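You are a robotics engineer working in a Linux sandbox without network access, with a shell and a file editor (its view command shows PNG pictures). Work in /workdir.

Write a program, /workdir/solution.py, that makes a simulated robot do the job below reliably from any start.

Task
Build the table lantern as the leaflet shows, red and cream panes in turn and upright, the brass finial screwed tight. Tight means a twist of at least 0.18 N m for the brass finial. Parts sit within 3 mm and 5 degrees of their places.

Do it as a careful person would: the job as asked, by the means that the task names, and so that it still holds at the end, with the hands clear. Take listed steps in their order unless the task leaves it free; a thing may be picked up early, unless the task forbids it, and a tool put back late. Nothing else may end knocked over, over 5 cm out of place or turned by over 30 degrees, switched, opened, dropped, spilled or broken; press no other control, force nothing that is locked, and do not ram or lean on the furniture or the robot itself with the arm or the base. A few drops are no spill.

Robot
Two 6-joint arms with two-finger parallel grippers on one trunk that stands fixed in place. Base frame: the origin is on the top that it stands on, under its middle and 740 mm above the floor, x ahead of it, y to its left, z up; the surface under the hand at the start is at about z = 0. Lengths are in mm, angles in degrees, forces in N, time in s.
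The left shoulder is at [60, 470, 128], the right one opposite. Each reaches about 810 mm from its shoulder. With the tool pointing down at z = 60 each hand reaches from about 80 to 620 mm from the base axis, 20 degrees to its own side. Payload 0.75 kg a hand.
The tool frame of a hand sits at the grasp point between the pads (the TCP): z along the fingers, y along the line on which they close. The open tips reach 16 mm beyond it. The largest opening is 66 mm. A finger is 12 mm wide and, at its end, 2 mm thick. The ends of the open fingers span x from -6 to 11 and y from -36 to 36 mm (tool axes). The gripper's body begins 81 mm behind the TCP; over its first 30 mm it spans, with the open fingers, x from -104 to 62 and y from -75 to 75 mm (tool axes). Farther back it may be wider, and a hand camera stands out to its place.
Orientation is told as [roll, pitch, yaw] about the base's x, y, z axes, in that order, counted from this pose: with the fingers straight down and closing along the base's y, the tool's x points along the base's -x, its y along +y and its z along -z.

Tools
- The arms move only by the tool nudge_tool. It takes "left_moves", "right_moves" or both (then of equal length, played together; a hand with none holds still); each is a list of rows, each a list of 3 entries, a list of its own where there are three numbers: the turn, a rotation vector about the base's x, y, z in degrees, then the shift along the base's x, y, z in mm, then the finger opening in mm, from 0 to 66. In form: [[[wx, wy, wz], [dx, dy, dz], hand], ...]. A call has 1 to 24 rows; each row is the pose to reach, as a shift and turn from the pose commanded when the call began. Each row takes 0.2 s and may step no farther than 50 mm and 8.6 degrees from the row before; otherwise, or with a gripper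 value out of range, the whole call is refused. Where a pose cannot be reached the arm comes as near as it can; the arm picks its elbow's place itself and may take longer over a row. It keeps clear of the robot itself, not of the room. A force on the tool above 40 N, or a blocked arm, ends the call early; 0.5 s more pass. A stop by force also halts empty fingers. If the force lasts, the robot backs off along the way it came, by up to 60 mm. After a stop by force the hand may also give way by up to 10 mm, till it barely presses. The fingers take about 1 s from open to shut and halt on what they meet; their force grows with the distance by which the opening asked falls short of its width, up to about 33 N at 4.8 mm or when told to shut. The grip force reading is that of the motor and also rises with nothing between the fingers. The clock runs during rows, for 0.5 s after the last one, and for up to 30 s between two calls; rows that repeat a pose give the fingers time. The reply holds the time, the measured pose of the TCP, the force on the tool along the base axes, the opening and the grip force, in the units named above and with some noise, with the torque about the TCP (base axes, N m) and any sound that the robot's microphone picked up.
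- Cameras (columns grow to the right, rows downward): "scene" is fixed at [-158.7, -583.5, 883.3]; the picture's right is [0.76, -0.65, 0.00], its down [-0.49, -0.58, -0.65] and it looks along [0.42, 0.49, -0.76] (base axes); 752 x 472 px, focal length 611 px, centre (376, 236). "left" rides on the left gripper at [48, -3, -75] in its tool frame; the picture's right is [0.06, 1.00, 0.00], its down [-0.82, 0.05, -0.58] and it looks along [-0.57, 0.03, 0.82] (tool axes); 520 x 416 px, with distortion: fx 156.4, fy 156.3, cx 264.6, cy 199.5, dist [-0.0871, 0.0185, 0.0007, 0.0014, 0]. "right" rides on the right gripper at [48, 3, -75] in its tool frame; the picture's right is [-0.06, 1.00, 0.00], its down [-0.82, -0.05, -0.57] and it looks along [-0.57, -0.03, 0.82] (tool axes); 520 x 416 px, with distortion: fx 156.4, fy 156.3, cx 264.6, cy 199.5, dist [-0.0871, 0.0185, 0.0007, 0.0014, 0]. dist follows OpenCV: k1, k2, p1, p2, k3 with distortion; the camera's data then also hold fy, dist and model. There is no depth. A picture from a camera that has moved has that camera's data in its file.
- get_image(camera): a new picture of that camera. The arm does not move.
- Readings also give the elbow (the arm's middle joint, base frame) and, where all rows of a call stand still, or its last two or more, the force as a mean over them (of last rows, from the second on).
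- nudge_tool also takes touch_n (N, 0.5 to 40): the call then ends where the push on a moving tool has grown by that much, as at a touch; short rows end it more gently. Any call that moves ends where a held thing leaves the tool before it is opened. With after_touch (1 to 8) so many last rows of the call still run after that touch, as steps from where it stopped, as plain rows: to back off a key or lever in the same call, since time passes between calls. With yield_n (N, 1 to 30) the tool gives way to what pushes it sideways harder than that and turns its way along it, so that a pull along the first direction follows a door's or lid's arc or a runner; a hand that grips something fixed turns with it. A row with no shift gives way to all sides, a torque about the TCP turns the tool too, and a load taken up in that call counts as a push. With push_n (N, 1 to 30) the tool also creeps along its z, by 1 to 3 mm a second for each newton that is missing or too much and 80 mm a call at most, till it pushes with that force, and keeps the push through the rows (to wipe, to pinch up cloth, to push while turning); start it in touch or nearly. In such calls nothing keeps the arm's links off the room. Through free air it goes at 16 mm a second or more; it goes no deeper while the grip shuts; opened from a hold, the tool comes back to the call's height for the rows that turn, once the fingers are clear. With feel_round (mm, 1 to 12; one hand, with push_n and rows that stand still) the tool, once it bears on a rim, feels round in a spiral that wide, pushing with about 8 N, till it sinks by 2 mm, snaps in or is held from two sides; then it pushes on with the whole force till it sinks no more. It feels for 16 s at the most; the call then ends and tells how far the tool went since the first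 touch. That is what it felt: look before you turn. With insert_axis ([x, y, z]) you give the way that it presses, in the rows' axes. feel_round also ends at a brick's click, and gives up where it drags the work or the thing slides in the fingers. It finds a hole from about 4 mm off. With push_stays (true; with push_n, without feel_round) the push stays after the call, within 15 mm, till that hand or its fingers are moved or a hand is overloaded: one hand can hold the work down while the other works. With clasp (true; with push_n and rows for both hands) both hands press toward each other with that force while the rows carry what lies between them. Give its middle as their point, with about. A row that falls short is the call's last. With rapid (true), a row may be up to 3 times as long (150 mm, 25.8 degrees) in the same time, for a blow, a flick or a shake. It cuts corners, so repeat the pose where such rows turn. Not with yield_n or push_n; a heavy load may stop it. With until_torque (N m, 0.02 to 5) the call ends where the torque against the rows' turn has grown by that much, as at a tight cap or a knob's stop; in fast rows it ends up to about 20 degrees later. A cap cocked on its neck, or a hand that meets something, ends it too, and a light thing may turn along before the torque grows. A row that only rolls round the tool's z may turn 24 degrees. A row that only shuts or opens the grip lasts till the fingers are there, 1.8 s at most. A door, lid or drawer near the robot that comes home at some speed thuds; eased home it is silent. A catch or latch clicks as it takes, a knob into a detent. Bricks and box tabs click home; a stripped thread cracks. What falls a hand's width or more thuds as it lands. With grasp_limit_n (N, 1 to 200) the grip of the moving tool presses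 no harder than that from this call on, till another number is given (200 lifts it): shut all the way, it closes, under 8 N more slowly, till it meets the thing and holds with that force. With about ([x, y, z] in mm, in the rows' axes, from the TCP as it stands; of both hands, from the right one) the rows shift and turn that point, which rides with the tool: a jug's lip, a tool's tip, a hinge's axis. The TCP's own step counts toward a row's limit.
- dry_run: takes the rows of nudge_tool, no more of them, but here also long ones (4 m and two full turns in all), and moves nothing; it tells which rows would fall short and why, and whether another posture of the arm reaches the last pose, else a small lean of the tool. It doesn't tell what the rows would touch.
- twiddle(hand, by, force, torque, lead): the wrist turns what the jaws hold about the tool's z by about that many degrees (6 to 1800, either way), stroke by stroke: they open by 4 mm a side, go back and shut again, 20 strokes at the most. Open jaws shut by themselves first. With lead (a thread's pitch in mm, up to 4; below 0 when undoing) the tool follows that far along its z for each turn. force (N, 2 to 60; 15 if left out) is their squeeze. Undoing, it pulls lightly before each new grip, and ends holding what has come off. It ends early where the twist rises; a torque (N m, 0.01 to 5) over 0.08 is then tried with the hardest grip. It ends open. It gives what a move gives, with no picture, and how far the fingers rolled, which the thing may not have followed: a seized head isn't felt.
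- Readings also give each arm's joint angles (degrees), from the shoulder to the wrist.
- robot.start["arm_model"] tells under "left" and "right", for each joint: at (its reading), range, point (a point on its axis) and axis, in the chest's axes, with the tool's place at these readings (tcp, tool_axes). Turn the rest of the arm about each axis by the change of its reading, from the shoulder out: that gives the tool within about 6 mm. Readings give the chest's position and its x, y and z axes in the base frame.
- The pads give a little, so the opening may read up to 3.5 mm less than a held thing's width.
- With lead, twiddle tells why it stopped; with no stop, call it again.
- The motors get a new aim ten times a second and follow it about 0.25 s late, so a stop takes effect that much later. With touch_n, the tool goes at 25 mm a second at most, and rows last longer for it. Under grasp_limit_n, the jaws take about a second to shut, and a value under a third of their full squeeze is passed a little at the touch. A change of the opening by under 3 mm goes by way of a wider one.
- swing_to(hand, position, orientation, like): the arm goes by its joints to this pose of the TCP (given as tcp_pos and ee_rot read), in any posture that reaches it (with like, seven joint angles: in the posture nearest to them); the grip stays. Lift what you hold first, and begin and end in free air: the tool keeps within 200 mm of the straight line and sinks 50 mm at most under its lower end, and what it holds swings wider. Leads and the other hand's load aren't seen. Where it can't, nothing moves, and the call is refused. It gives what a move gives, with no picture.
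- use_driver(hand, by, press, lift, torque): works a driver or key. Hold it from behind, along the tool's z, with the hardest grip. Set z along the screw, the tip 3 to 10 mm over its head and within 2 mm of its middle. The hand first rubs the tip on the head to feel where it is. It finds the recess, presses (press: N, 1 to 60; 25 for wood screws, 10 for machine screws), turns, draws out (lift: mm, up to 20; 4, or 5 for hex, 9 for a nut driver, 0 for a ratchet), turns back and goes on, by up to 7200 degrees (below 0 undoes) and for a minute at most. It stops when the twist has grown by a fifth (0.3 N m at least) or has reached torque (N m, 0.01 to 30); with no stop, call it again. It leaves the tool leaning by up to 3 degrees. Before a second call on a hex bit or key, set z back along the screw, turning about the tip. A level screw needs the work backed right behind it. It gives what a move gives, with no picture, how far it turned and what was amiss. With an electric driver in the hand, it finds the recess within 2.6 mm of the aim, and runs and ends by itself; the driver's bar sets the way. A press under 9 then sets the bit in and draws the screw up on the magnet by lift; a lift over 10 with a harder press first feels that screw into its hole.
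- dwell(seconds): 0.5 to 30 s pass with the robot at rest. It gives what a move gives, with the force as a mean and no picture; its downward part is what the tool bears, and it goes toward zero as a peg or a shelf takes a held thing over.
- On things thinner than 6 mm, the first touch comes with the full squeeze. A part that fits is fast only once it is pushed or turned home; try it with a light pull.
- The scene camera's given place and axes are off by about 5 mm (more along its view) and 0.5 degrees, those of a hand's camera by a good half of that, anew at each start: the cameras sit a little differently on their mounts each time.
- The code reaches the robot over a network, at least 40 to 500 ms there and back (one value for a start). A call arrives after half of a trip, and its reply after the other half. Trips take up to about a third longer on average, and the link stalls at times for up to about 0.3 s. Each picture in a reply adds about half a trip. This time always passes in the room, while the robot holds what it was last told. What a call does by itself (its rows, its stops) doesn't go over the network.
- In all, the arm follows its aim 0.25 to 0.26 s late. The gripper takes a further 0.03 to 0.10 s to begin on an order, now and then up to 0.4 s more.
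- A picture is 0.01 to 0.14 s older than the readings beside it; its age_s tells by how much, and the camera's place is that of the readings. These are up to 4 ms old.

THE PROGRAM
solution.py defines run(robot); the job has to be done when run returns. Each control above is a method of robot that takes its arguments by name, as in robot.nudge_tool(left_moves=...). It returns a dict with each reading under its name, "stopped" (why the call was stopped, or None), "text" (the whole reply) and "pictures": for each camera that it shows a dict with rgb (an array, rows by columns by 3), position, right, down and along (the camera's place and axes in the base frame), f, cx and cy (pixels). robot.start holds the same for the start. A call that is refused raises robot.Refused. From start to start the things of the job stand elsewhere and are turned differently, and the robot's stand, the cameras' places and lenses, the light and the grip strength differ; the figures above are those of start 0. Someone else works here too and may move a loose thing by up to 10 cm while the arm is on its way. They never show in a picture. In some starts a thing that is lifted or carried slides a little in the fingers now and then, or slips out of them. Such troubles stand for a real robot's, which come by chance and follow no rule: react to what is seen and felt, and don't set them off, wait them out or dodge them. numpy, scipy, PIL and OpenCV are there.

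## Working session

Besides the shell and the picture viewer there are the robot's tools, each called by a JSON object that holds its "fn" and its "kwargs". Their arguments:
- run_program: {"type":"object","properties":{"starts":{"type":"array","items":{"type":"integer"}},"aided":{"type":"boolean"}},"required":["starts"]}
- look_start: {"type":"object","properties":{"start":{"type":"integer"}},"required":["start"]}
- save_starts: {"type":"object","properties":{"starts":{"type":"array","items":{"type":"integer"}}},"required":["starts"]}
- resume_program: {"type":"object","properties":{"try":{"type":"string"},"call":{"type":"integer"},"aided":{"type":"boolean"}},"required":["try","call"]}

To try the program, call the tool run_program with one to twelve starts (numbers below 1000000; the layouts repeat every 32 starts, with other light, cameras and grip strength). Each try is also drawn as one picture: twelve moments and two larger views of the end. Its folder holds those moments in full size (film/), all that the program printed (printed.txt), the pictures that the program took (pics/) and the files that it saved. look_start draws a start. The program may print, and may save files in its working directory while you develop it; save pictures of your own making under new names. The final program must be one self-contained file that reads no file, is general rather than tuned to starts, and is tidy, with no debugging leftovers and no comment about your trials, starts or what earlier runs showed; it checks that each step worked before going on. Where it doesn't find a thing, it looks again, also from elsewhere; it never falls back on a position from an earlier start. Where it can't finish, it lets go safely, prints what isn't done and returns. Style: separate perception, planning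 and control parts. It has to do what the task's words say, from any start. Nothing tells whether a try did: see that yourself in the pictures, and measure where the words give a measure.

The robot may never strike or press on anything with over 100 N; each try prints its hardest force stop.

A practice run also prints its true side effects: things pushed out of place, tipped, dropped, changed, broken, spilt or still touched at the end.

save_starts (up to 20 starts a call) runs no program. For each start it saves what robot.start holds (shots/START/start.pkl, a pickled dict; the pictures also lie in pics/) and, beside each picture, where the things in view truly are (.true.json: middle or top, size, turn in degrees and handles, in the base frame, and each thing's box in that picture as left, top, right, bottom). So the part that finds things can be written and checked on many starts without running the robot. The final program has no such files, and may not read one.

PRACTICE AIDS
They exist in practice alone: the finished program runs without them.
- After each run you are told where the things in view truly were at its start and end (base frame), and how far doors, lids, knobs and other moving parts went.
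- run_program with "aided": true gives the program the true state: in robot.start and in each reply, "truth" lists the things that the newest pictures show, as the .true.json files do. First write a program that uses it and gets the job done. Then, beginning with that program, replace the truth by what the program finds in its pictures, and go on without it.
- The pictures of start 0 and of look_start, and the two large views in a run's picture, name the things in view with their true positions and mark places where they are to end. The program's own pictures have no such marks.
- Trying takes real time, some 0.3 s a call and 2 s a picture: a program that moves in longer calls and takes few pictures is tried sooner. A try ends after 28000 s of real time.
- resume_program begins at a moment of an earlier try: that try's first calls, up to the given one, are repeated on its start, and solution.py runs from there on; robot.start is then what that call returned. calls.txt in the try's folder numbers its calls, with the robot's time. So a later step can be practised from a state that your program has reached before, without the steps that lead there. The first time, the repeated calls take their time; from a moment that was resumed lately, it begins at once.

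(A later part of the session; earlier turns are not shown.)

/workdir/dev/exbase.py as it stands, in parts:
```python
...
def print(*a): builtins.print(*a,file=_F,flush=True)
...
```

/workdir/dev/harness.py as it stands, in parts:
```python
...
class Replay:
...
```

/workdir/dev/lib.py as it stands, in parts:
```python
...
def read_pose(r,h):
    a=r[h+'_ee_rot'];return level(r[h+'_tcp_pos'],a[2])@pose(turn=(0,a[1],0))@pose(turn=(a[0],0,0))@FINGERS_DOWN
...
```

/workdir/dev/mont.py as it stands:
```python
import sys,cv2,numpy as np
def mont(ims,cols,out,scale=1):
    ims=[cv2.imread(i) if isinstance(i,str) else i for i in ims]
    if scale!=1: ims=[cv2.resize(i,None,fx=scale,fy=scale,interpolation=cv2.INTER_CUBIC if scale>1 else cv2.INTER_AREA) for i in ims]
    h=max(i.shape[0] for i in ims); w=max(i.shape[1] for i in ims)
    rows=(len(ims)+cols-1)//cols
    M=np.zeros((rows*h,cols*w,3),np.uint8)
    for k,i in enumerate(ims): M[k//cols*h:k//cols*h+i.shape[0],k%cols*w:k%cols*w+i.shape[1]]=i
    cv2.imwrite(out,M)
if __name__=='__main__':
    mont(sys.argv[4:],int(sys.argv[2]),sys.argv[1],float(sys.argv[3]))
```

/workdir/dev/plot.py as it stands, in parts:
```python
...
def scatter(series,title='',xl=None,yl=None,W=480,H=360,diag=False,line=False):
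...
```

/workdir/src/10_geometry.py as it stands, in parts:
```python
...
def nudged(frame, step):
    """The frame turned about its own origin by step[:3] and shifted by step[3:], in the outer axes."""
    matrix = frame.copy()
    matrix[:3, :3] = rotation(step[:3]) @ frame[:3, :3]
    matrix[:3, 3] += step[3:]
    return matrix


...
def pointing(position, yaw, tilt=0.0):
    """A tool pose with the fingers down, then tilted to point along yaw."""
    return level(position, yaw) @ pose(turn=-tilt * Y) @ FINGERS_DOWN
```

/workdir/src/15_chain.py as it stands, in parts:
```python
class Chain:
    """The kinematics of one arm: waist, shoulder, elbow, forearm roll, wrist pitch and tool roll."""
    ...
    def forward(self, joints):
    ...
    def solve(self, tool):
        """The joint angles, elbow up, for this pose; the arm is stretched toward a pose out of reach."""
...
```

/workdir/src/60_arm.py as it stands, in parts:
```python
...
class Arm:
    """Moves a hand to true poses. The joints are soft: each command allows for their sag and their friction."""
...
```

{"fn": "run_program", "kwargs": {"starts": [0,16,11], "aided": true}}

```text
start 0: the program ran to its end; ended at 145 s after 57 calls; force stops 0; side effects: none; picture: runs/012_start0/film.png
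truly, at the start (base frame, mm): battery candle middle [169.0, 194.0, 28.0], turned 91.0 degrees; amber shade middle [385.0, -36.0, 33.0], turned 94.0 degrees; lantern post middle [78.0, 360.0, 63.0], turned 94.0 degrees; red pane middle [49.0, -209.0, 58.0], turned -62.0 degrees; lantern post middle [81.0, 315.0, 63.0], turned 94.0 degrees; cream pane middle [81.0, -270.0, 58.0], turned -62.0 degrees; lantern post middle [84.0, 270.0, 63.0], turned 94.0 degrees; red pane middle [95.0, -184.0, 58.0], turned -62.0 degrees; lantern post middle [128.0, 363.0, 63.0], turned 94.0 degrees; cream pane middle [127.0, -246.0, 58.0], turned -62.0 degrees; lantern post middle [131.0, 318.0, 63.0], turned 94.0 degrees; red pane middle [141.0, -160.0, 58.0], turned -62.0 degrees; lantern post middle [134.0, 274.0, 63.0], turned 94.0 degrees; cream pane middle [173.0, -222.0, 58.0], turned -62.0 degrees; crown frame middle [342.0, 363.0, 29.0], turned -133.0 degrees; green roof middle [432.0, -192.0, 21.0], turned -92.0 degrees
truly, at the end (base frame, mm): battery candle middle [169.0, 94.0, 28.0], turned 103.0 degrees; amber shade middle [385.0, -36.0, 33.0], turned 94.0 degrees; lantern post middle [78.0, 360.0, 63.0], turned 94.0 degrees; red pane middle [49.0, -209.0, 58.0], turned -62.0 degrees; lantern post middle [81.0, 315.0, 63.0], turned 94.0 degrees; cream pane middle [81.0, -270.0, 58.0], turned -62.0 degrees; lantern post middle [84.0, 270.0, 63.0], turned 94.0 degrees; red pane middle [95.0, -184.0, 58.0], turned -62.0 degrees; lantern post middle [128.0, 363.0, 63.0], turned 94.0 degrees; cream pane middle [127.0, -246.0, 58.0], turned -62.0 degrees; lantern post middle [131.0, 318.0, 63.0], turned 94.0 degrees; red pane middle [141.0, -160.0, 58.0], turned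 -62.0 degrees; lantern post middle [134.0, 274.0, 63.0], turned 94.0 degrees; cream pane middle [173.0, -222.0, 58.0], turned -62.0 degrees; crown frame middle [342.0, 363.0, 29.0], turned -133.0 degrees; green roof middle [432.0, -192.0, 21.0], turned -92.0 degrees
experiment ended early

start 16: the program ran to its end; ended at 876 s after 418 calls; force stops 0; side effects: ln pane5 is still touched; picture: runs/012_start16/film.png
truly, at the start (base frame, mm): battery candle middle [108.0, 142.0, 28.0], turned -16.0 degrees; amber shade middle [396.0, 109.0, 33.0], turned -98.0 degrees; lantern post middle [233.0, 370.0, 63.0], turned 88.0 degrees; red pane middle [112.0, -183.0, 58.0], turned -91.0 degrees; lantern post middle [231.0, 326.0, 63.0], turned 88.0 degrees; cream pane middle [111.0, -253.0, 58.0], turned -91.0 degrees; lantern post middle [229.0, 281.0, 63.0], turned 88.0 degrees; red pane middle [164.0, -184.0, 58.0], turned -91.0 degrees; lantern post middle [283.0, 368.0, 63.0], turned 88.0 degrees; cream pane middle [163.0, -254.0, 58.0], turned -91.0 degrees; lantern post middle [281.0, 323.0, 63.0], turned 88.0 degrees; red pane middle [216.0, -185.0, 58.0], turned -91.0 degrees; lantern post middle [279.0, 278.0, 63.0], turned 88.0 degrees; cream pane middle [215.0, -255.0, 58.0], turned -91.0 degrees; crown frame middle [421.0, 336.0, 29.0], turned 75.0 degrees; green roof middle [389.0, -176.0, 21.0], turned -125.0 degrees
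truly, at the end (base frame, mm): battery candle middle [207.0, -23.0, 52.0], turned 25.0 degrees; amber shade middle [207.0, -23.0, 57.0], turned -79.0 degrees; lantern post middle [251.0, -77.0, 67.0], turned 30.0 degrees; red pane middle [113.0, -181.0, 58.0], turned -91.0 degrees; lantern post middle [241.0, 22.0, 31.0], turned -112.0 degrees; cream pane middle [151.0, -4.0, 62.0], turned -110.0 degrees; lantern post middle [169.0, -23.0, 31.0], turned -179.0 degrees; red pane middle [263.0, -43.0, 62.0], turned -110.0 degrees; lantern post middle [182.0, -89.0, 67.0], turned 10.0 degrees; cream pane middle [163.0, -252.0, 58.0], turned -91.0 degrees; lantern post middle [137.0, -36.0, 67.0], turned 56.0 degrees; red pane middle [218.0, -182.0, 93.0], turned -92.0 degrees; lantern post middle [230.0, 43.0, 67.0], turned 40.0 degrees; cream pane middle [215.0, -253.0, 58.0], turned -91.0 degrees; crown frame middle [421.0, 336.0, 29.0], turned 75.0 degrees; green roof middle [389.0, -176.0, 21.0], turned -125.0 degrees
experiment ended early

start 11: the program ran to its end; ended at 27 s after 9 calls; force stops 0; side effects: none; picture: runs/012_start11/film.png
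truly, at the start (base frame, mm): battery candle middle [274.0, 208.0, 28.0], turned -154.0 degrees; amber shade middle [404.0, 93.0, 33.0], turned 52.0 degrees; lantern post middle [102.0, 331.0, 63.0], turned 112.0 degrees; red pane middle [79.0, -195.0, 58.0], turned -51.0 degrees; lantern post middle [118.0, 289.0, 63.0], turned 112.0 degrees; cream pane middle [123.0, -250.0, 58.0], turned -51.0 degrees; lantern post middle [135.0, 247.0, 63.0], turned 112.0 degrees; red pane middle [120.0, -163.0, 58.0], turned -51.0 degrees; lantern post middle [148.0, 349.0, 63.0], turned 112.0 degrees; cream pane middle [163.0, -217.0, 58.0], turned -51.0 degrees; lantern post middle [165.0, 307.0, 63.0], turned 112.0 degrees; red pane middle [160.0, -130.0, 58.0], turned -51.0 degrees; lantern post middle [182.0, 266.0, 63.0], turned 112.0 degrees; cream pane middle [204.0, -185.0, 58.0], turned -51.0 degrees; crown frame middle [394.0, 328.0, 29.0], turned -87.0 degrees; green roof middle [408.0, -188.0, 21.0], turned -82.0 degrees
truly, at the end (base frame, mm): battery candle middle [274.0, 208.0, 28.0], turned -154.0 degrees; amber shade middle [404.0, 93.0, 33.0], turned 52.0 degrees; lantern post middle [102.0, 331.0, 63.0], turned 112.0 degrees; red pane middle [79.0, -195.0, 58.0], turned -51.0 degrees; lantern post middle [118.0, 289.0, 63.0], turned 112.0 degrees; cream pane middle [123.0, -250.0, 58.0], turned -51.0 degrees; lantern post middle [135.0, 247.0, 63.0], turned 112.0 degrees; red pane middle [120.0, -163.0, 58.0], turned -51.0 degrees; lantern post middle [148.0, 349.0, 63.0], turned 112.0 degrees; cream pane middle [163.0, -217.0, 58.0], turned -51.0 degrees; lantern post middle [165.0, 307.0, 63.0], turned 112.0 degrees; red pane middle [160.0,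 -130.0, 58.0], turned -51.0 degrees; lantern post middle [182.0, 266.0, 63.0], turned 112.0 degrees; cream pane middle [204.0, -185.0, 58.0], turned -51.0 degrees; crown frame middle [394.0, 328.0, 29.0], turned -87.0 degrees; green roof middle [408.0, -188.0, 21.0], turned -82.0 degrees
experiment ended early
```

```bash
cd /workdir; grep -v "went\|CHECK" runs/012_start0/out.txt | cut -c1-140 | head -90; tail -n 3 runs/012_start*/out.txt
```

```text
#4 t13 cal 0.86 [256.76  22.7    0.  ]
#6 t18 cal 0.85 [258.19  22.     0.  ]
#9 t25 cal 0.84 [258.15  21.9    0.  ]
#20 t58 cal 0.76 [265.    19.71   0.  ]
#22 t63 cal 0.73 [262.22  18.02   0.  ]
#25 t70 cal 0.76 [262.41  18.33   0.  ]
#34 t92 waists [-0.23  0.69]
#34 t92 SHIFT base [220. -20.] right 0.74 0.0
#37 t101 track base 0.81 281 [ 0.02  0.04 -0.07 -3.83  2.79 -0.07]
#39 t104 track base 0.8 266 [ 0.02  0.03 -0.03  0.19  0.12 -0.05]
#41 t110 grasp [-0.1  -0.07  0.25 -0.44 -0.01 -0.52]
#42 t112 width 43.2 [ 0.09 -0.12  0.05 -0.34  0.39 -0.5 ]
#44 t115 held base 0.8 223 [-0.04 -1.21  4.16  0.41 -0.25  0.13]
#46 t118 held base 0.79 224 [-0.44 -1.68  0.67 -0.39 -0.01 -0.52]
#48 t124 stood [ 0.96 -0.3  -0.03  0.59  0.92  9.38]
#52 t128 track base 0.85 294 [-0.06  0.01  0.02 -0.36 -0.32 -0.05]
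#52 t128 ADD candle [169. 194.] [220.23 -19.37] left 2.73 15.0
#57 t145 track candle 0.02 63 [0.   0.   0.   6.82 2.66 0.  ]
#57 t145 Traceback (most recent call last):
  File "solution.py", line 1404, in run
    try: main(robot)
         ~~~~^^^^^^^
  File "solution.py", line 1399, in main
    job.add(ORDER[i-1]) if i else job.set_out()
    ~~~~~~~^^^^^^^^^^^^
  File "solution.py", line 1297, in add
    self.hands.take(thing, transfer)
    ~~~~~~~~~~~~~~~^^^^^^^^^^^^^^^^^
  File "solution.py", line 1159, in take
    self._see(arm, thing)
    ~~~~~~~~~^^^^^^^^^^^^
  File "solution.py", line 1141, in _see
    raise Trouble(f"the {thing.kind.name} is not where it was")
<run_path>.Trouble: the candle is not where it was

==> runs/012_start0/out.txt <==
    raise Trouble(f"the {thing.kind.name} is not where it was")
<run_path>.Trouble: the candle is not where it was


==> runs/012_start11/out.txt <==
    raise Trouble(f"the {arm.hand} hand has no clear way")
<run_path>.Trouble: the right hand has no clear way


==> runs/012_start16/out.txt <==
    raise Trouble(f"the {arm.hand} hand has no clear way")
<run_path>.Trouble: the right hand has no clear way
```

```bash
cd /workdir; grep -v "went\|CHECK\|track \|  File\|^   \|grasp\| down\| cal" runs/012_start16/out.txt | sed 's/  */ /g' | cut -c1-150 | awk 'NR<75 || /ADD|SEAT|feel|TEXT|probe/' | head -130
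```

```text
#33 t85 waists [-0.02 0.26]
#33 t85 SHIFT base [210. -20.] left 0.86 0.0
#44 t108 width 43.2 [-0.15 -0.06 -0.07 0.11 0.15 -0.42]
#46 t111 held base 0.78 222 [-0.1 -0.52 -4.55 -0.37 0.12 1.11]
#48 t115 held base 0.79 221 [ 0.07 0.03 -0.14 -0.03 0.01 0.02]
#50 t120 stood [-0.34 -0.28 -0.07 1.08 -0.84 1.91]
#54 t124 ADD candle [108. 142.] [211.03 -20.52] left 0.83 0.0
#63 t145 width 34.4 [ 0.24 -0.12 -0.02 0.33 -0.09 0.6 ]
#65 t148 held candle 0.54 57 [ 0.25 -0.05 -0. 0.57 0.15 0.41]
#67 t152 held candle 0.61 57 [ 0.16 -0.08 0. 0.15 0.03 -0.45]
#69 t155 held candle 0.61 57 [ 0.1 -0.01 0. 0.13 0.01 -0.18]
#75 t168 hover [-0.01 -0.09 0.23 -0.21 0.58 10.31]
#76 t168 held candle 0.61 57 [ 0.1 -0.34 -0. -0.02 -0. -0.15]
#79 t174 hover [-0.48 -0.24 0.22 0.01 0.06 10.71]
#80 t176 probe [-0.01 0.14 0.21 0.39 -0.03 3.02] [1.2, -8.6, 1.3]
#82 t179 press [-0.32 -0.11 -0.01 0.08 -0.44 0.61] [2.6, -8.5, 25.9]
#83 t179 held candle 0.61 57 [ 0.07 0.66 -0. 0.11 -0.04 0.08]
#83 t179 SEATED candle [ 0.06 0.39 -0.02 -0.13 -0.28 0.59]
#87 t184 ADD shade [396. 109.] [210.98 -20.19] left 0.87 0.0
#97 t208 width 49.0 [-0.22 0. 0.01 0.47 -0.36 0.31]
#99 t211 held shade 0.62 73 [ 0.1 0.21 -0. 0.45 0.08 0.43]
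#101 t216 held shade 0.67 73 [-0.07 -0.29 -0. 0.3 -0.01 -0.22]
#103 t220 held shade 0.71 73 [ 0.04 0.16 0. -0.13 0.04 0.07]
#109 t235 hover [ 0.21 0.3 0.08 -1.02 -0.52 9.16]
#110 t235 held shade 0.68 73 [ 0.05 -0.02 0. -0.01 0.02 0.03]
#116 t249 hover [ 0.14 -0.04 0.08 0.4 -0.04 10.44]
#117 t251 probe [-0.25 0.51 -0.03 -1.19 -0.18 1.35] [-1.7, 6.3, -3.7]
#119 t254 press [ 0.08 -0.35 -0.08 -0.33 0.27 -0.79] [3.8, -12.4, 27.2]
#120 t254 held shade 0.66 64 [ 0.03 0.41 -0. -0.03 -0.01 -0.17]
#120 t254 SEATED shade [-0.06 0.08 -0.07 -0.64 0.28 -0.42]
#124 t259 ADD post [279.4 278.16] [234.55 45.26] left 1.25 0.0
#133 t279 width 13.7 [ 0.28 0.09 -0.14 -0.02 -0.48 0.71]
#135 t282 held post 0.65 35 [-0.25 0.38 0. 0.15 0.04 -0.09]
#137 t286 held post 0.63 35 [ 0.04 0.02 -0. 0.1 0.02 0.01]
#139 t289 held post 0.62 35 [ 0.04 -0.04 -0. 0.02 0. -0.19]
#145 t306 hover [-0.24 -0.21 0.05 -0.09 -0.31 16.39]
#146 t306 held post 0.58 35 [ 0.11 -0.17 -0. 0.03 0.01 -0.11]
#151 t317 hover [-0.28 -0.16 0.14 0.05 -0.16 15.55]
#152 t318 probe [0.04 0.1 0.11 0.41 0.28 9.02] [-2.2, 5.5, -3.0]
#154 t322 press [ 0.46 0.07 0.16 0.36 0.98 -6.07] [0.3, -0.3, 16.8]
#155 t322 held post 0.35 29 [ 0.06 0.02 -0. 0.23 0.01 -0.02]
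#155 t322 SEATED post [ 0.47 0. 0.09 0.23 0.92 -6.3 ]
#159 t327 ADD post [231.08 282.71] [164.99 33.52] left 1.01 0.0
#170 t352 width 13.7 [-0.14 0.16 -0.14 0.39 0.15 -0.3 ]
#172 t355 held post 0.7 35 [-0. 0.55 0. 0.11 0.06 -0.25]
#174 t359 held post 0.72 36 [-0.02 0.15 -0. 0.2 -0.05 -0.16]
#176 t362 held post 0.76 36 [-0.04 0. 0. 0.1 -0.01 -0.17]
#179 t370 hover [ 0.16 0.25 -0.15 -0.11 -0.08 15.86]
#180 t370 held post 0.76 35 [-0.01 -0.09 0. 0.07 0.01 -0.22]
#180 t370 hover [ 0.11 0.35 -0.18 -0.16 -0.2 15.95]
#181 t373 probe [ 0.16 0.54 0.16 -0.59 -0.47 15.12] [-0.4, 5.8, -1.3]
#182 t373 held post 0.75 35 [-0.07 0.76 0. 0.11 -0.01 -0.32]
#183 t391 feel [-0.07 1.02 -0.23 -3.26 -0.21 12.12] time_s: 390.8
left_tcp_pos: [160.9, 30.5, 120.4]
left_ee_rot: [-1.2, -2.1, -70.7]
left_ft_force: [0.3, 2.9, 8.2]
left_mean force: [0.69, 0.26, 6.99]
left_ft_torque: [0.21, 0.06, 0.03]
left_width: 13.6
left_joint angles: [76.6, 18.7, 0.0, 85.5, 1.0, 73.8, 5.6]
left_elbow: [95.0, 322.0, 393.0]
right_tcp_pos: [295.3, -457.2, 239.7]
right_ee_rot: [-2.2, 3.0, 1.0]
right_ft_force:
#185 t395 press [-0.78 0.71 0.33 -6.46 -1.02 -8.33] [1.7, -4.6, 19.4]
#186 t395 held post 0.34 27 [-0.19 0.52 0.03 0.41 0.2 -0.04]
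#186 t395 SEATED post [-1. 0.21 0.34 -5.46 -1.56 -8.19]
#190 t400 ADD post [283.76 324.84] [138.82 -29.77] left 1.31 0.0
#196 t413 width 13.6 [ 0.48 0.1 -0.05 0.05 -0.18 0.52]
#198 t416 held post 0.68 36 [ 0.02 0.12 -0. 0.34 0. 0.06]
#201 t423 held post 0.61 36 [ 0.11 -0.03 -0. 0.11 0.01 -0.14]
#203 t426 held post 0.53 36 [-0.05 -0.13 0. 0.03 0.01 -0.15]
#209 t443 hover [ 0.11 -0.19 0.05 1.02 1.29 15.69]
#210 t443 held post 0.59 36 [ 0.06 -0.03 -0. 0.05 -0.03 -0.11]
#212 t448 probe [ 0.25 -0.26 0.07 0.47 0.88 5.73] [-1.0, 2.6, -1.6]
#215 t452 SEATED post [ 0.06 -0.15 0.14 0.8 1.33 -16.29]
#219 t456 ADD post [233.81 326.83] [279.74 -9.02] left 1.2 0.0
#244 t507 probe [ 0.23 0.35 -0.04 -0.79 0.08 13.85] [-0.3, 0.6, -1.2]
#246 t525 feel [ 0.8 0.33 -0.46 -1.24 -0.29 9.75] time_s: 525.0
#249 t529 SEATED post [ 0.15 0.37 -0.28 -7.85 -6.31 9.79]
#253 t534 ADD post [286.89 369.36] [186.92 -85.87] left 1.6 10.0
#285 t609 probe [ 0.26 0.23 0.06 -0.73 1.19 4.19] [1.6, -3.7, 0.1]
#288 t613 SEATED post [ 0.18 -0.03 -0.25 -0.36 2.2 -4.11]
#292 t618 ADD post [238.18 371.51] [256.14 -74.87] left 1.87 10.0
#323 t689 probe [ 0.09 0. 0.06 -0.12 0.41 8.81] [-2.7, 5.7, -3.2]
#326 t692 SEATED post [ 0.1 0.01 -0.22 0.15 2.93 -4.16]
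#330 t698 ADD pane [ 110.9 -253.09] [154.2 0.22] right 1.28 0.0
#364 t775 probe [-0.09 0.21 -0.06 -0.17 0.09 11.51] [0.4, -0.9, -1.1]
#367 t779 SEATED pane [ 0.24 -0.05 0.41 1.24 -0.22 -0.25]
#371 t783 ADD pane [ 167.48 -181.9 ] [265.23 -40.46] right 1.32 0.0
#400 t846 probe [ 0.12 0.89 0.21 -2.63 0.41 15.34] [-0.3, -0.8, 2.0]
#402 t854 feel [ 0.3 0.63 -0.27 -2.07 -2.69 0.34] time_s: 853.5
#405 t857 SEATED pane [ 0.79 0.76 -0.48 -2.63 -1.2 0.32]
#409 t861 ADD pane [ 220.08 -181.64] [163.08 -60.64] right 1.32 0.0
```

```bash
cd /workdir; cat dev/plot.py | head -20; cat > dev/joints.py <<'E'
from lib import *
from plot import *
def history(run,h):
    R=Replay(run);st=R.L[0][2];c=Chain(st,h);q=c.solve(read_pose(st,h));aim=pointing(c.forward(q-np.array([0,.33,.18,0,.12,0]))[:3,3],0);t=0;out=[]
    for i,(n,k,r) in enumerate(R.L[1:],1):
        if 'left_tcp_pos' not in r: continue
        q1=c.solve(read_pose(r,h))
        if n=='nudge_tool' and h+'_moves' in k:
            P=[nudged(aim,np.r_[a,b]) for a,b,w in k[h+'_moves']];U=np.array([c.solve(p) for p in P]);u0=c.solve(aim);aim=P[-1]
            odd=bool(r['stopped'] or 'push_n' in k)
            if odd: aim=read_pose(r,h)
            out.append(dict(i=i,U=U,u0=u0,q0=q,q1=q1,t0=t,t1=r['time_s'],odd=odd,T=read_pose(r,h),F=r[h+'_ft_force'],M=r[h+'_ft_torque'],w=r[h+'_width'],c=c))
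        q=q1;t=r['time_s']
    return out
if __name__=='__main__':
    H=history('012_start16','left')
    for j in(1,2):
        print('joint',j)
        for e in H:
            if 124<e['i']<182: print(e['i'],len(e['U']),f"q0 {e['q0'][j]:.2f} dq {e['q1'][j]-e['q0'][j]:.2f} drive-q1 {e['U'][max(-2,-len(e['U']))][j]-e['q1'][j]:.2f} park {e['U'][-1][j]-e['q1'][j]:.2f}",end=' | ')
    ims=[]
    for j in range(6):
        S=[[],[]]
        for e in H:
            if e['odd']: break
            U=e['U'][:,j]
            if len(U)>5 and abs(U[-1]-U[-2])>.9*Arm.FRICTION[j] and np.ptp(U[:-1])>1.5: S[int(U[-2]>U[-1])].append((e['q1'][j],e['q1'][j]-U[-2]))
        ims.append(scatter([np.array(s) for s in S],f'j{j}',W=600,H=300))
    mont(ims,3,'v/a.png')
E
python dev/joints.py
```

```text
import cv2,numpy as np
COL=[(200,0,0),(0,150,0),(0,0,220),(0,150,200),(180,0,180),(150,150,0),(0,0,0)]
def scatter(series,title='',xl=None,yl=None,W=480,H=360,diag=False,line=False):
    im=np.full((H,W,3),255,'u1');A=np.vstack([s for s in series if len(s)])
    xl=xl or (A[:,0].min()-1e-3,A[:,0].max()+1e-3);yl=yl or (A[:,1].min()-1e-3,A[:,1].max()+1e-3)
    f=lambda x,y:(int(35+(x-xl[0])/(xl[1]-xl[0])*(W-45)),int(H-20-(y-yl[0])/(yl[1]-yl[0])*(H-35)))
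    def ticks(l):
        s=10**np.floor(np.log10((l[1]-l[0])/4));s*=[k for k in(1,2,5,10) if (l[1]-l[0])/(s*k)<=10][0];return np.arange(np.ceil(l[0]/s),np.floor(l[1]/s)+1)*s
    for x in ticks(xl): cv2.line(im,f(x,yl[0]),f(x,yl[1]),(220,)*3);cv2.putText(im,f'{x:.4g}',(f(x,0)[0]-10,H-5),0,.35,(0,0,0))
    for y in ticks(yl): cv2.line(im,f(xl[0],y),f(xl[1],y),(220,)*3);cv2.putText(im,f'{y:.4g}',(2,f(0,y)[1]+4),0,.35,(0,0,0))
    if diag: cv2.line(im,f(xl[0],xl[0]),f(xl[1],xl[1]),(150,)*3)
    for s,c in zip(series,COL*9):
        for p in s: cv2.circle(im,f(*p),2,c,-1)
        if line and len(s): cv2.polylines(im,[np.array([f(*p) for p in s])],False,c)
    cv2.putText(im,title,(40,12),0,.45,(0,0,0));return im
joint 1
125 21 q0 33.77 dq -44.80 drive-q1 -0.56 park 0.56 | 127 12 q0 -11.04 dq 4.63 drive-q1 0.87 park -0.25 | 129 4 q0 -6.41 dq -0.86 drive-q1 -0.90 park 0.22 | 130 11 q0 -7.26 dq 0.04 drive-q1 0.88 park 0.14 | 131 11 q0 -7.22 dq 0.08 drive-q1 0.85 park 0.11 | 132 6 q0 -7.14 dq 0.14 drive-q1 0.76 park -0.00 | 133 1 q0 -7.00 dq 0.06 drive-q1 -0.06 park -0.06 | 134 11 q0 -6.94 dq -2.38 drive-q1 -0.96 park 0.16 | 136 16 q0 -9.32 dq 31.70 drive-q1 0.17 park -0.95 | 138 10 q0 22.38 dq -0.59 drive-q1 0.41 park -0.71 | 140 11 q0 21.80 dq -0.01 drive-q1 -1.38 park -0.65 | 141 11 q0 21.78 dq -0.02 drive-q1 0.15 park -0.58 | 142 11 q0 21.77 dq -0.08 drive-q1 -0.70 park -0.52 | 143 11 q0 21.69 dq 0.06 drive-q1 -0.03 park -0.55 | 144 6 q0 21.75 dq 0.01 drive-q1 -0.34 park -0.54 | 145 11 q0 21.76 dq 0.09 drive-q1 -0.06 park -0.59 | 147 6 q0 21.84 dq -0.01 drive-q1 -0.22 park -0.53 | 148 6 q0 21.84 dq -0.02 drive-q1 0.14 park -0.49 | 149 11 q0 21.82 dq 0.00 drive-q1 -0.88 park -0.51 | 150 6 q0 21.82 dq 0.05 drive-q1 -0.49 park -0.56 | 151 6 q0 21.87 dq -0.04 drive-q1 -0.64 park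 -0.53 | 152 6 q0 21.83 dq 0.40 drive-q1 0.62 park -0.50 | 153 8 q0 22.23 dq 0.34 drive-q1 0.89 park -0.23 | 154 4 q0 22.57 dq 0.68 drive-q1 1.85 park 1.85 | 156 1 q0 23.25 dq 0.01 drive-q1 -0.53 park -0.53 | 157 1 q0 23.26 dq -0.01 drive-q1 -0.51 park -0.51 | 158 9 q0 23.25 dq -1.68 drive-q1 -1.75 park -0.63 | 160 15 q0 21.57 dq -39.92 drive-q1 -0.88 park 0.24 | 162 12 q0 -18.35 dq 4.75 drive-q1 1.14 park 0.02 | 164 11 q0 -13.60 dq -0.04 drive-q1 -0.60 park 0.13 | 165 11 q0 -13.64 dq 0.01 drive-q1 0.35 park 0.14 | 166 11 q0 -13.63 dq 0.01 drive-q1 -0.02 park 0.12 | 167 11 q0 -13.62 dq -0.03 drive-q1 -0.07 park 0.14 | 168 6 q0 -13.66 dq -0.01 drive-q1 -0.28 park 0.14 | 169 6 q0 -13.67 dq -0.02 drive-q1 -0.20 park 0.15 | 170 1 q0 -13.69 dq 0.02 drive-q1 0.13 park 0.13 | 171 11 q0 -13.68 dq -2.30 drive-q1 -1.04 park 0.08 | 173 18 q0 -15.98 dq 36.15 drive-q1 0.29 park -0.83 | 175 10 q0 20.16 dq -1.18 drive-q1 0.73 park -0.39 | 177 11 q0 18.98 dq 0.01 drive-q1 0.21 park -0.52 | 178 11 q0 19.00 dq -0.00 drive-q1 0.27 park -0.47 | 179 6 q0 18.99 dq 0.01 drive-q1 0.01 park -0.46 | 181 7 q0 19.00 dq -0.08 drive-q1 1.36 park 0.24 | joint 2
125 21 q0 61.53 dq 55.09 drive-q1 -0.26 park -0.96 | 127 12 q0 116.62 dq 5.43 drive-q1 -0.00 park -0.70 | 129 4 q0 122.05 dq 0.12 drive-q1 0.10 park -0.61 | 130 11 q0 122.18 dq 0.06 drive-q1 -0.26 park -0.59 | 131 11 q0 122.24 dq -0.05 drive-q1 -0.24 park -0.44 | 132 6 q0 122.19 dq -0.02 drive-q1 -0.06 park -0.39 | 133 1 q0 122.17 dq -0.13 drive-q1 -0.26 park -0.26 | 134 11 q0 122.03 dq -4.25 drive-q1 -0.66 park 0.04 | 136 16 q0 117.78 dq -41.32 drive-q1 -0.44 park 0.26 | 138 10 q0 76.46 dq 3.47 drive-q1 0.07 park -0.63 | 140 11 q0 79.93 dq -0.64 drive-q1 -0.34 park -0.01 | 141 11 q0 79.29 dq 0.61 drive-q1 -0.27 park -0.60 | 142 11 q0 79.90 dq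 -0.18 drive-q1 -0.56 park -0.24 | 143 11 q0 79.71 dq 0.02 drive-q1 -0.09 park -0.20 | 144 6 q0 79.73 dq -0.07 drive-q1 -0.22 park -0.15 | 145 11 q0 79.66 dq -0.16 drive-q1 -0.03 park 0.00 | 147 6 q0 79.50 dq 0.01 drive-q1 0.22 park -0.05 | 148 6 q0 79.51 dq 0.19 drive-q1 -0.01 park -0.20 | 149 11 q0 79.70 dq -0.00 drive-q1 -0.09 park -0.13 | 150 6 q0 79.70 dq -0.04 drive-q1 -0.35 park -0.14 | 151 6 q0 79.66 dq 0.06 drive-q1 -0.53 park -0.26 | 152 6 q0 79.72 dq 0.64 drive-q1 0.22 park -0.48 | 153 8 q0 80.36 dq 1.08 drive-q1 0.73 park 0.03 | 154 4 q0 81.44 dq 0.28 drive-q1 0.80 park 0.80 | 156 1 q0 81.72 dq -0.00 drive-q1 -0.25 park -0.25 | 157 1 q0 81.72 dq 0.02 drive-q1 -0.27 park -0.27 | 158 9 q0 81.74 dq -6.43 drive-q1 -0.66 park 0.04 | 160 15 q0 75.32 dq 47.88 drive-q1 0.60 park -0.10 | 162 12 q0 123.19 dq 5.97 drive-q1 0.55 park -0.15 | 164 11 q0 129.16 dq -0.30 drive-q1 -0.12 park 0.03 | 165 11 q0 128.86 dq 0.08 drive-q1 0.37 park 0.04 | 166 11 q0 128.94 dq 0.01 drive-q1 0.41 park 0.16 | 167 11 q0 128.95 dq 0.16 drive-q1 0.32 park 0.09 | 168 6 q0 129.12 dq 0.01 drive-q1 0.24 park 0.11 | 169 6 q0 129.13 dq 0.06 drive-q1 0.15 park 0.06 | 170 1 q0 129.19 dq -0.02 drive-q1 0.08 park 0.08 | 171 11 q0 129.18 dq -4.54 drive-q1 -0.08 park 0.62 | 173 18 q0 124.64 dq -44.12 drive-q1 -0.64 park 0.06 | 175 10 q0 80.51 dq 3.34 drive-q1 0.23 park -0.47 | 177 11 q0 83.85 dq 0.04 drive-q1 -0.55 park -0.32 | 178 11 q0 83.89 dq 0.18 drive-q1 -0.37 park -0.45 | 179 6 q0 84.07 dq 0.06 drive-q1 -0.38 park -0.45 | 181 7 q0 84.14 dq 0.32 drive-q1 0.18 park -0.52 | Traceback (most recent call last):
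  File "/workdir/dev/joints.py", line 28, in <module>
    ims.append(scatter([np.array(s) for s in S],f'j{j}',W=600,H=300))
               ~~~~~~~^^^^^^^^^^^^^^^^^^^^^^^^^^^^^^^^^^^^^^^^^^^^^^
  File "/workdir/dev/plot.py", line 4, in scatter
    im=np.full((H,W,3),255,'u1');A=np.vstack([s for s in series if len(s)])
                                   ~~~~~~~~~^^^^^^^^^^^^^^^^^^^^^^^^^^^^^^^
    return _nx.concatenate(arrs, 0, dtype=dtype, casting=casting)
           ~~~~~~~~~~~~~~~^^^^^^^^^^^^^^^^^^^^^^^^^^^^^^^^^^^^^^^
ValueError: need at least one array to concatenate
```

View /workdir/v/a.png

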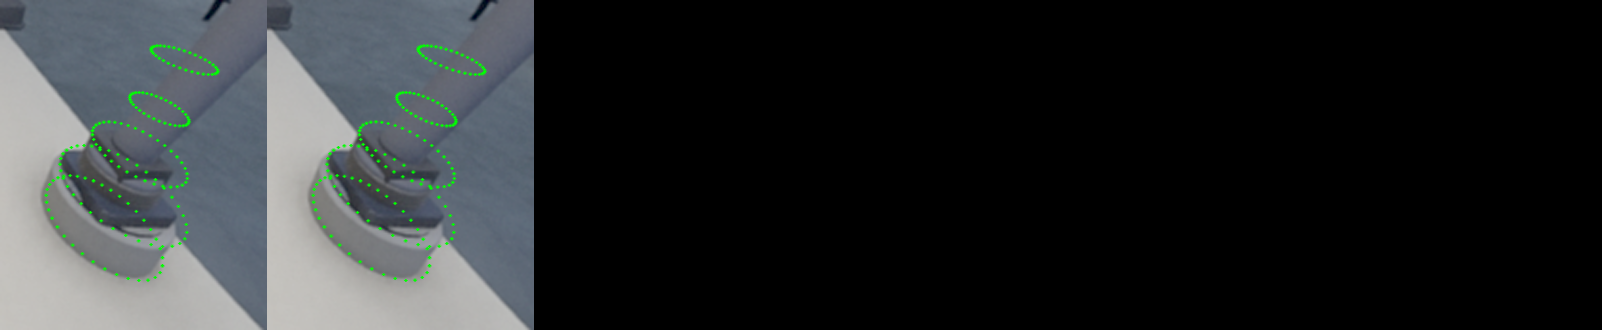

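```bash
cd /workdir && ls && wc -l src/* dev/*.py && cat src/00_head.py src/10_geometry.py src/15_chain.py
```

```text
dev
pics
runs
shots
solution.py
src
start0
v
    14 src/00_head.py
    94 src/10_geometry.py
    44 src/15_chain.py
    93 src/20_shapes.py
   130 src/25_parts.py
    31 src/27_hand.py
   202 src/30_fit.py
    70 src/35_calibration.py
    69 src/45_bench.py
   209 src/50_plan.py
   131 src/60_arm.py
   125 src/70_hands.py
    71 src/80_job.py
     4 dev/build.py
    26 dev/cal1.py
    15 dev/cal2.py
    22 dev/cal3.py
    25 dev/cal4.py
    13 dev/cal5.py
    11 dev/cal6.py
    27 dev/ex10.py
    35 dev/ex11.py
    31 dev/ex8.py
    20 dev/ex9.py
    35 dev/exbase.py
    26 dev/exlib.py
    52 dev/fing.py
     7 dev/geo.py
    61 dev/geo2.py
    65 dev/harness.py
    29 dev/joints.py
    26 dev/kin.py
    22 dev/lay.py
    55 dev/lib.py
    20 dev/map.py
    11 dev/mont.py
    15 dev/plot.py
    28 dev/simplan.py
    11 dev/t1.py
    25 dev/t2.py
     4 dev/t3.py
     7 dev/t4.py
     9 dev/t5.py
  2020 total
"""Builds the table lantern: candle, shade, six posts, six panes, crown frame, roof and finial.

Lengths are in mm and angles in degrees. A pose is a 4 x 4 matrix.
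"""
import functools
import itertools
from dataclasses import dataclass

import cv2
import numpy as np
from scipy import ndimage
from scipy.optimize import lsq_linear

cv2.setNumThreads(1)
# ======================================================================================
# Geometry
# ======================================================================================

X, Y, Z = np.eye(3)
FINGERS_DOWN = np.diag([-1.0, 1.0, -1.0, 1.0])
norm = np.linalg.norm


def unit(v):
    v = np.asarray(v, float)
    return v / np.maximum(norm(v, axis=-1, keepdims=True), 1e-12)


def wrap(angle, period=360.0):
    return (angle + period / 2) % period - period / 2


def heading(v):
    return float(np.degrees(np.arctan2(v[1], v[0])))


def polar(radius, angle, z=0.0):
    return np.array([radius * np.cos(np.radians(angle)), radius * np.sin(np.radians(angle)), z])


def rotation(vector):
    return cv2.Rodrigues(np.radians(np.asarray(vector, float)))[0]


def rotation_vector(matrix):
    return np.degrees(cv2.Rodrigues(np.ascontiguousarray(matrix[:3, :3]))[0].ravel())


def pose(position=(0, 0, 0), turn=(0, 0, 0)):
    matrix = np.eye(4)
    matrix[:3, :3] = rotation(turn)
    matrix[:3, 3] = position
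    return matrix


def level(position=(0, 0, 0), yaw=0.0):
    return pose(position, (0, 0, yaw))


def raised(frame, height):
    return level((0, 0, height)) @ frame


def inverse(frame):
    matrix = np.eye(4)
    matrix[:3, :3] = frame[:3, :3].T
    matrix[:3, 3] = -frame[:3, :3].T @ frame[:3, 3]
    return matrix


def carry(frame, points):
    return np.asarray(points, float) @ frame[:3, :3].T + frame[:3, 3]


def nudged(frame, step):
    """The frame turned about its own origin by step[:3] and shifted by step[3:], in the outer axes."""
    matrix = frame.copy()
    matrix[:3, :3] = rotation(step[:3]) @ frame[:3, :3]
    matrix[:3, 3] += step[3:]
    return matrix


def step_between(start, end):
    """The step for which nudged(start, step) is end."""
    return np.r_[rotation_vector(end[:3, :3] @ start[:3, :3].T), end[:3, 3] - start[:3, 3]]


def yaw_of(frame):
    return heading(frame[:3, 0])


def tilt_of(frame):
    return float(np.degrees(np.arccos(np.clip(frame[2, 2], -1, 1))))


def turn_onto(a, b):
    """The smallest rotation vector that takes direction a to direction b."""
    axis = np.cross(a, b)
    return unit(axis) * np.degrees(np.arctan2(norm(axis), np.dot(a, b)))


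def upright(frame, z=0.0):
    return level((*frame[:2, 3], z), yaw_of(frame))


def pointing(position, yaw, tilt=0.0):
    """A tool pose with the fingers down, then tilted to point along yaw."""
    return level(position, yaw) @ pose(turn=-tilt * Y) @ FINGERS_DOWN


class Chain:
    """The kinematics of one arm: waist, shoulder, elbow, forearm roll, wrist pitch and tool roll."""

    JOINTS = [0, 1, 3, 4, 5, 6]

    def __init__(self, start, hand):
        model = start["arm_model"][hand]
        shoulder, elbow, wrist = np.array(model["point"])[[1, 3, 5]]
        self.shoulder = shoulder + start["chest position"]
        self.upper, self.fore, self.hand = norm(elbow - shoulder), norm(wrist - elbow), norm(model["tcp"] - wrist)
        outward = (elbow - shoulder) @ polar(1, heading(wrist - shoulder))
        self.crook = heading([elbow[2] - shoulder[2], outward]) - model["at"][1]
        self.limits = np.array(model["range"])[self.JOINTS]

    def forward(self, joints):
        waist = rotation(-joints[0] * Z)
        forearm = waist @ rotation((joints[1] + joints[2]) * Y)
        tool = np.eye(4)
        tool[:3, :3] = forearm @ rotation(-joints[3] * Z) @ rotation(joints[4] * Y) @ rotation(-joints[5] * Z)
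        elbow = self.shoulder + self.upper * waist @ rotation((joints[1] + self.crook) * Y)[:, 2]
        tool[:3, 3] = elbow + self.fore * forearm[:, 2] + self.hand * tool[:3, 2]
        return tool

    def solve(self, tool):
        """The joint angles, elbow up, for this pose; the arm is stretched toward a pose out of reach."""
        wrist = tool[:3, 3] - self.hand * tool[:3, 2] - self.shoulder
        a, b = self.upper, self.fore
        span = np.clip(norm(wrist), abs(a - b) + 1, a + b)
        lift, bend = np.degrees(np.arccos(np.clip([(a * a + span * span - b * b) / (2 * a * span),
                                                   (span * span - a * a - b * b) / (2 * a * b)], -1, 1)))
        waist = -heading(wrist)
        shoulder = heading([wrist[2], norm(wrist[:2])]) - lift - self.crook
        elbow = bend + self.crook
        rest = (rotation(-waist * Z) @ rotation((shoulder + elbow) * Y)).T @ tool[:3, :3]
        return np.array([waist, shoulder, elbow, -heading(rest[:, 2]), tilt_of(rest),
                         -heading([-rest[2, 0], rest[2, 1]])])

    def slopes(self, joints, point):
        """How a point that rides with the tool turns and shifts for one degree of each joint."""
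        here = self.forward(joints) @ level(point)
        return np.column_stack([step_between(here, self.forward(joints + 0.1 * e) @ level(point)) / 0.1
                                for e in np.eye(6)])
```

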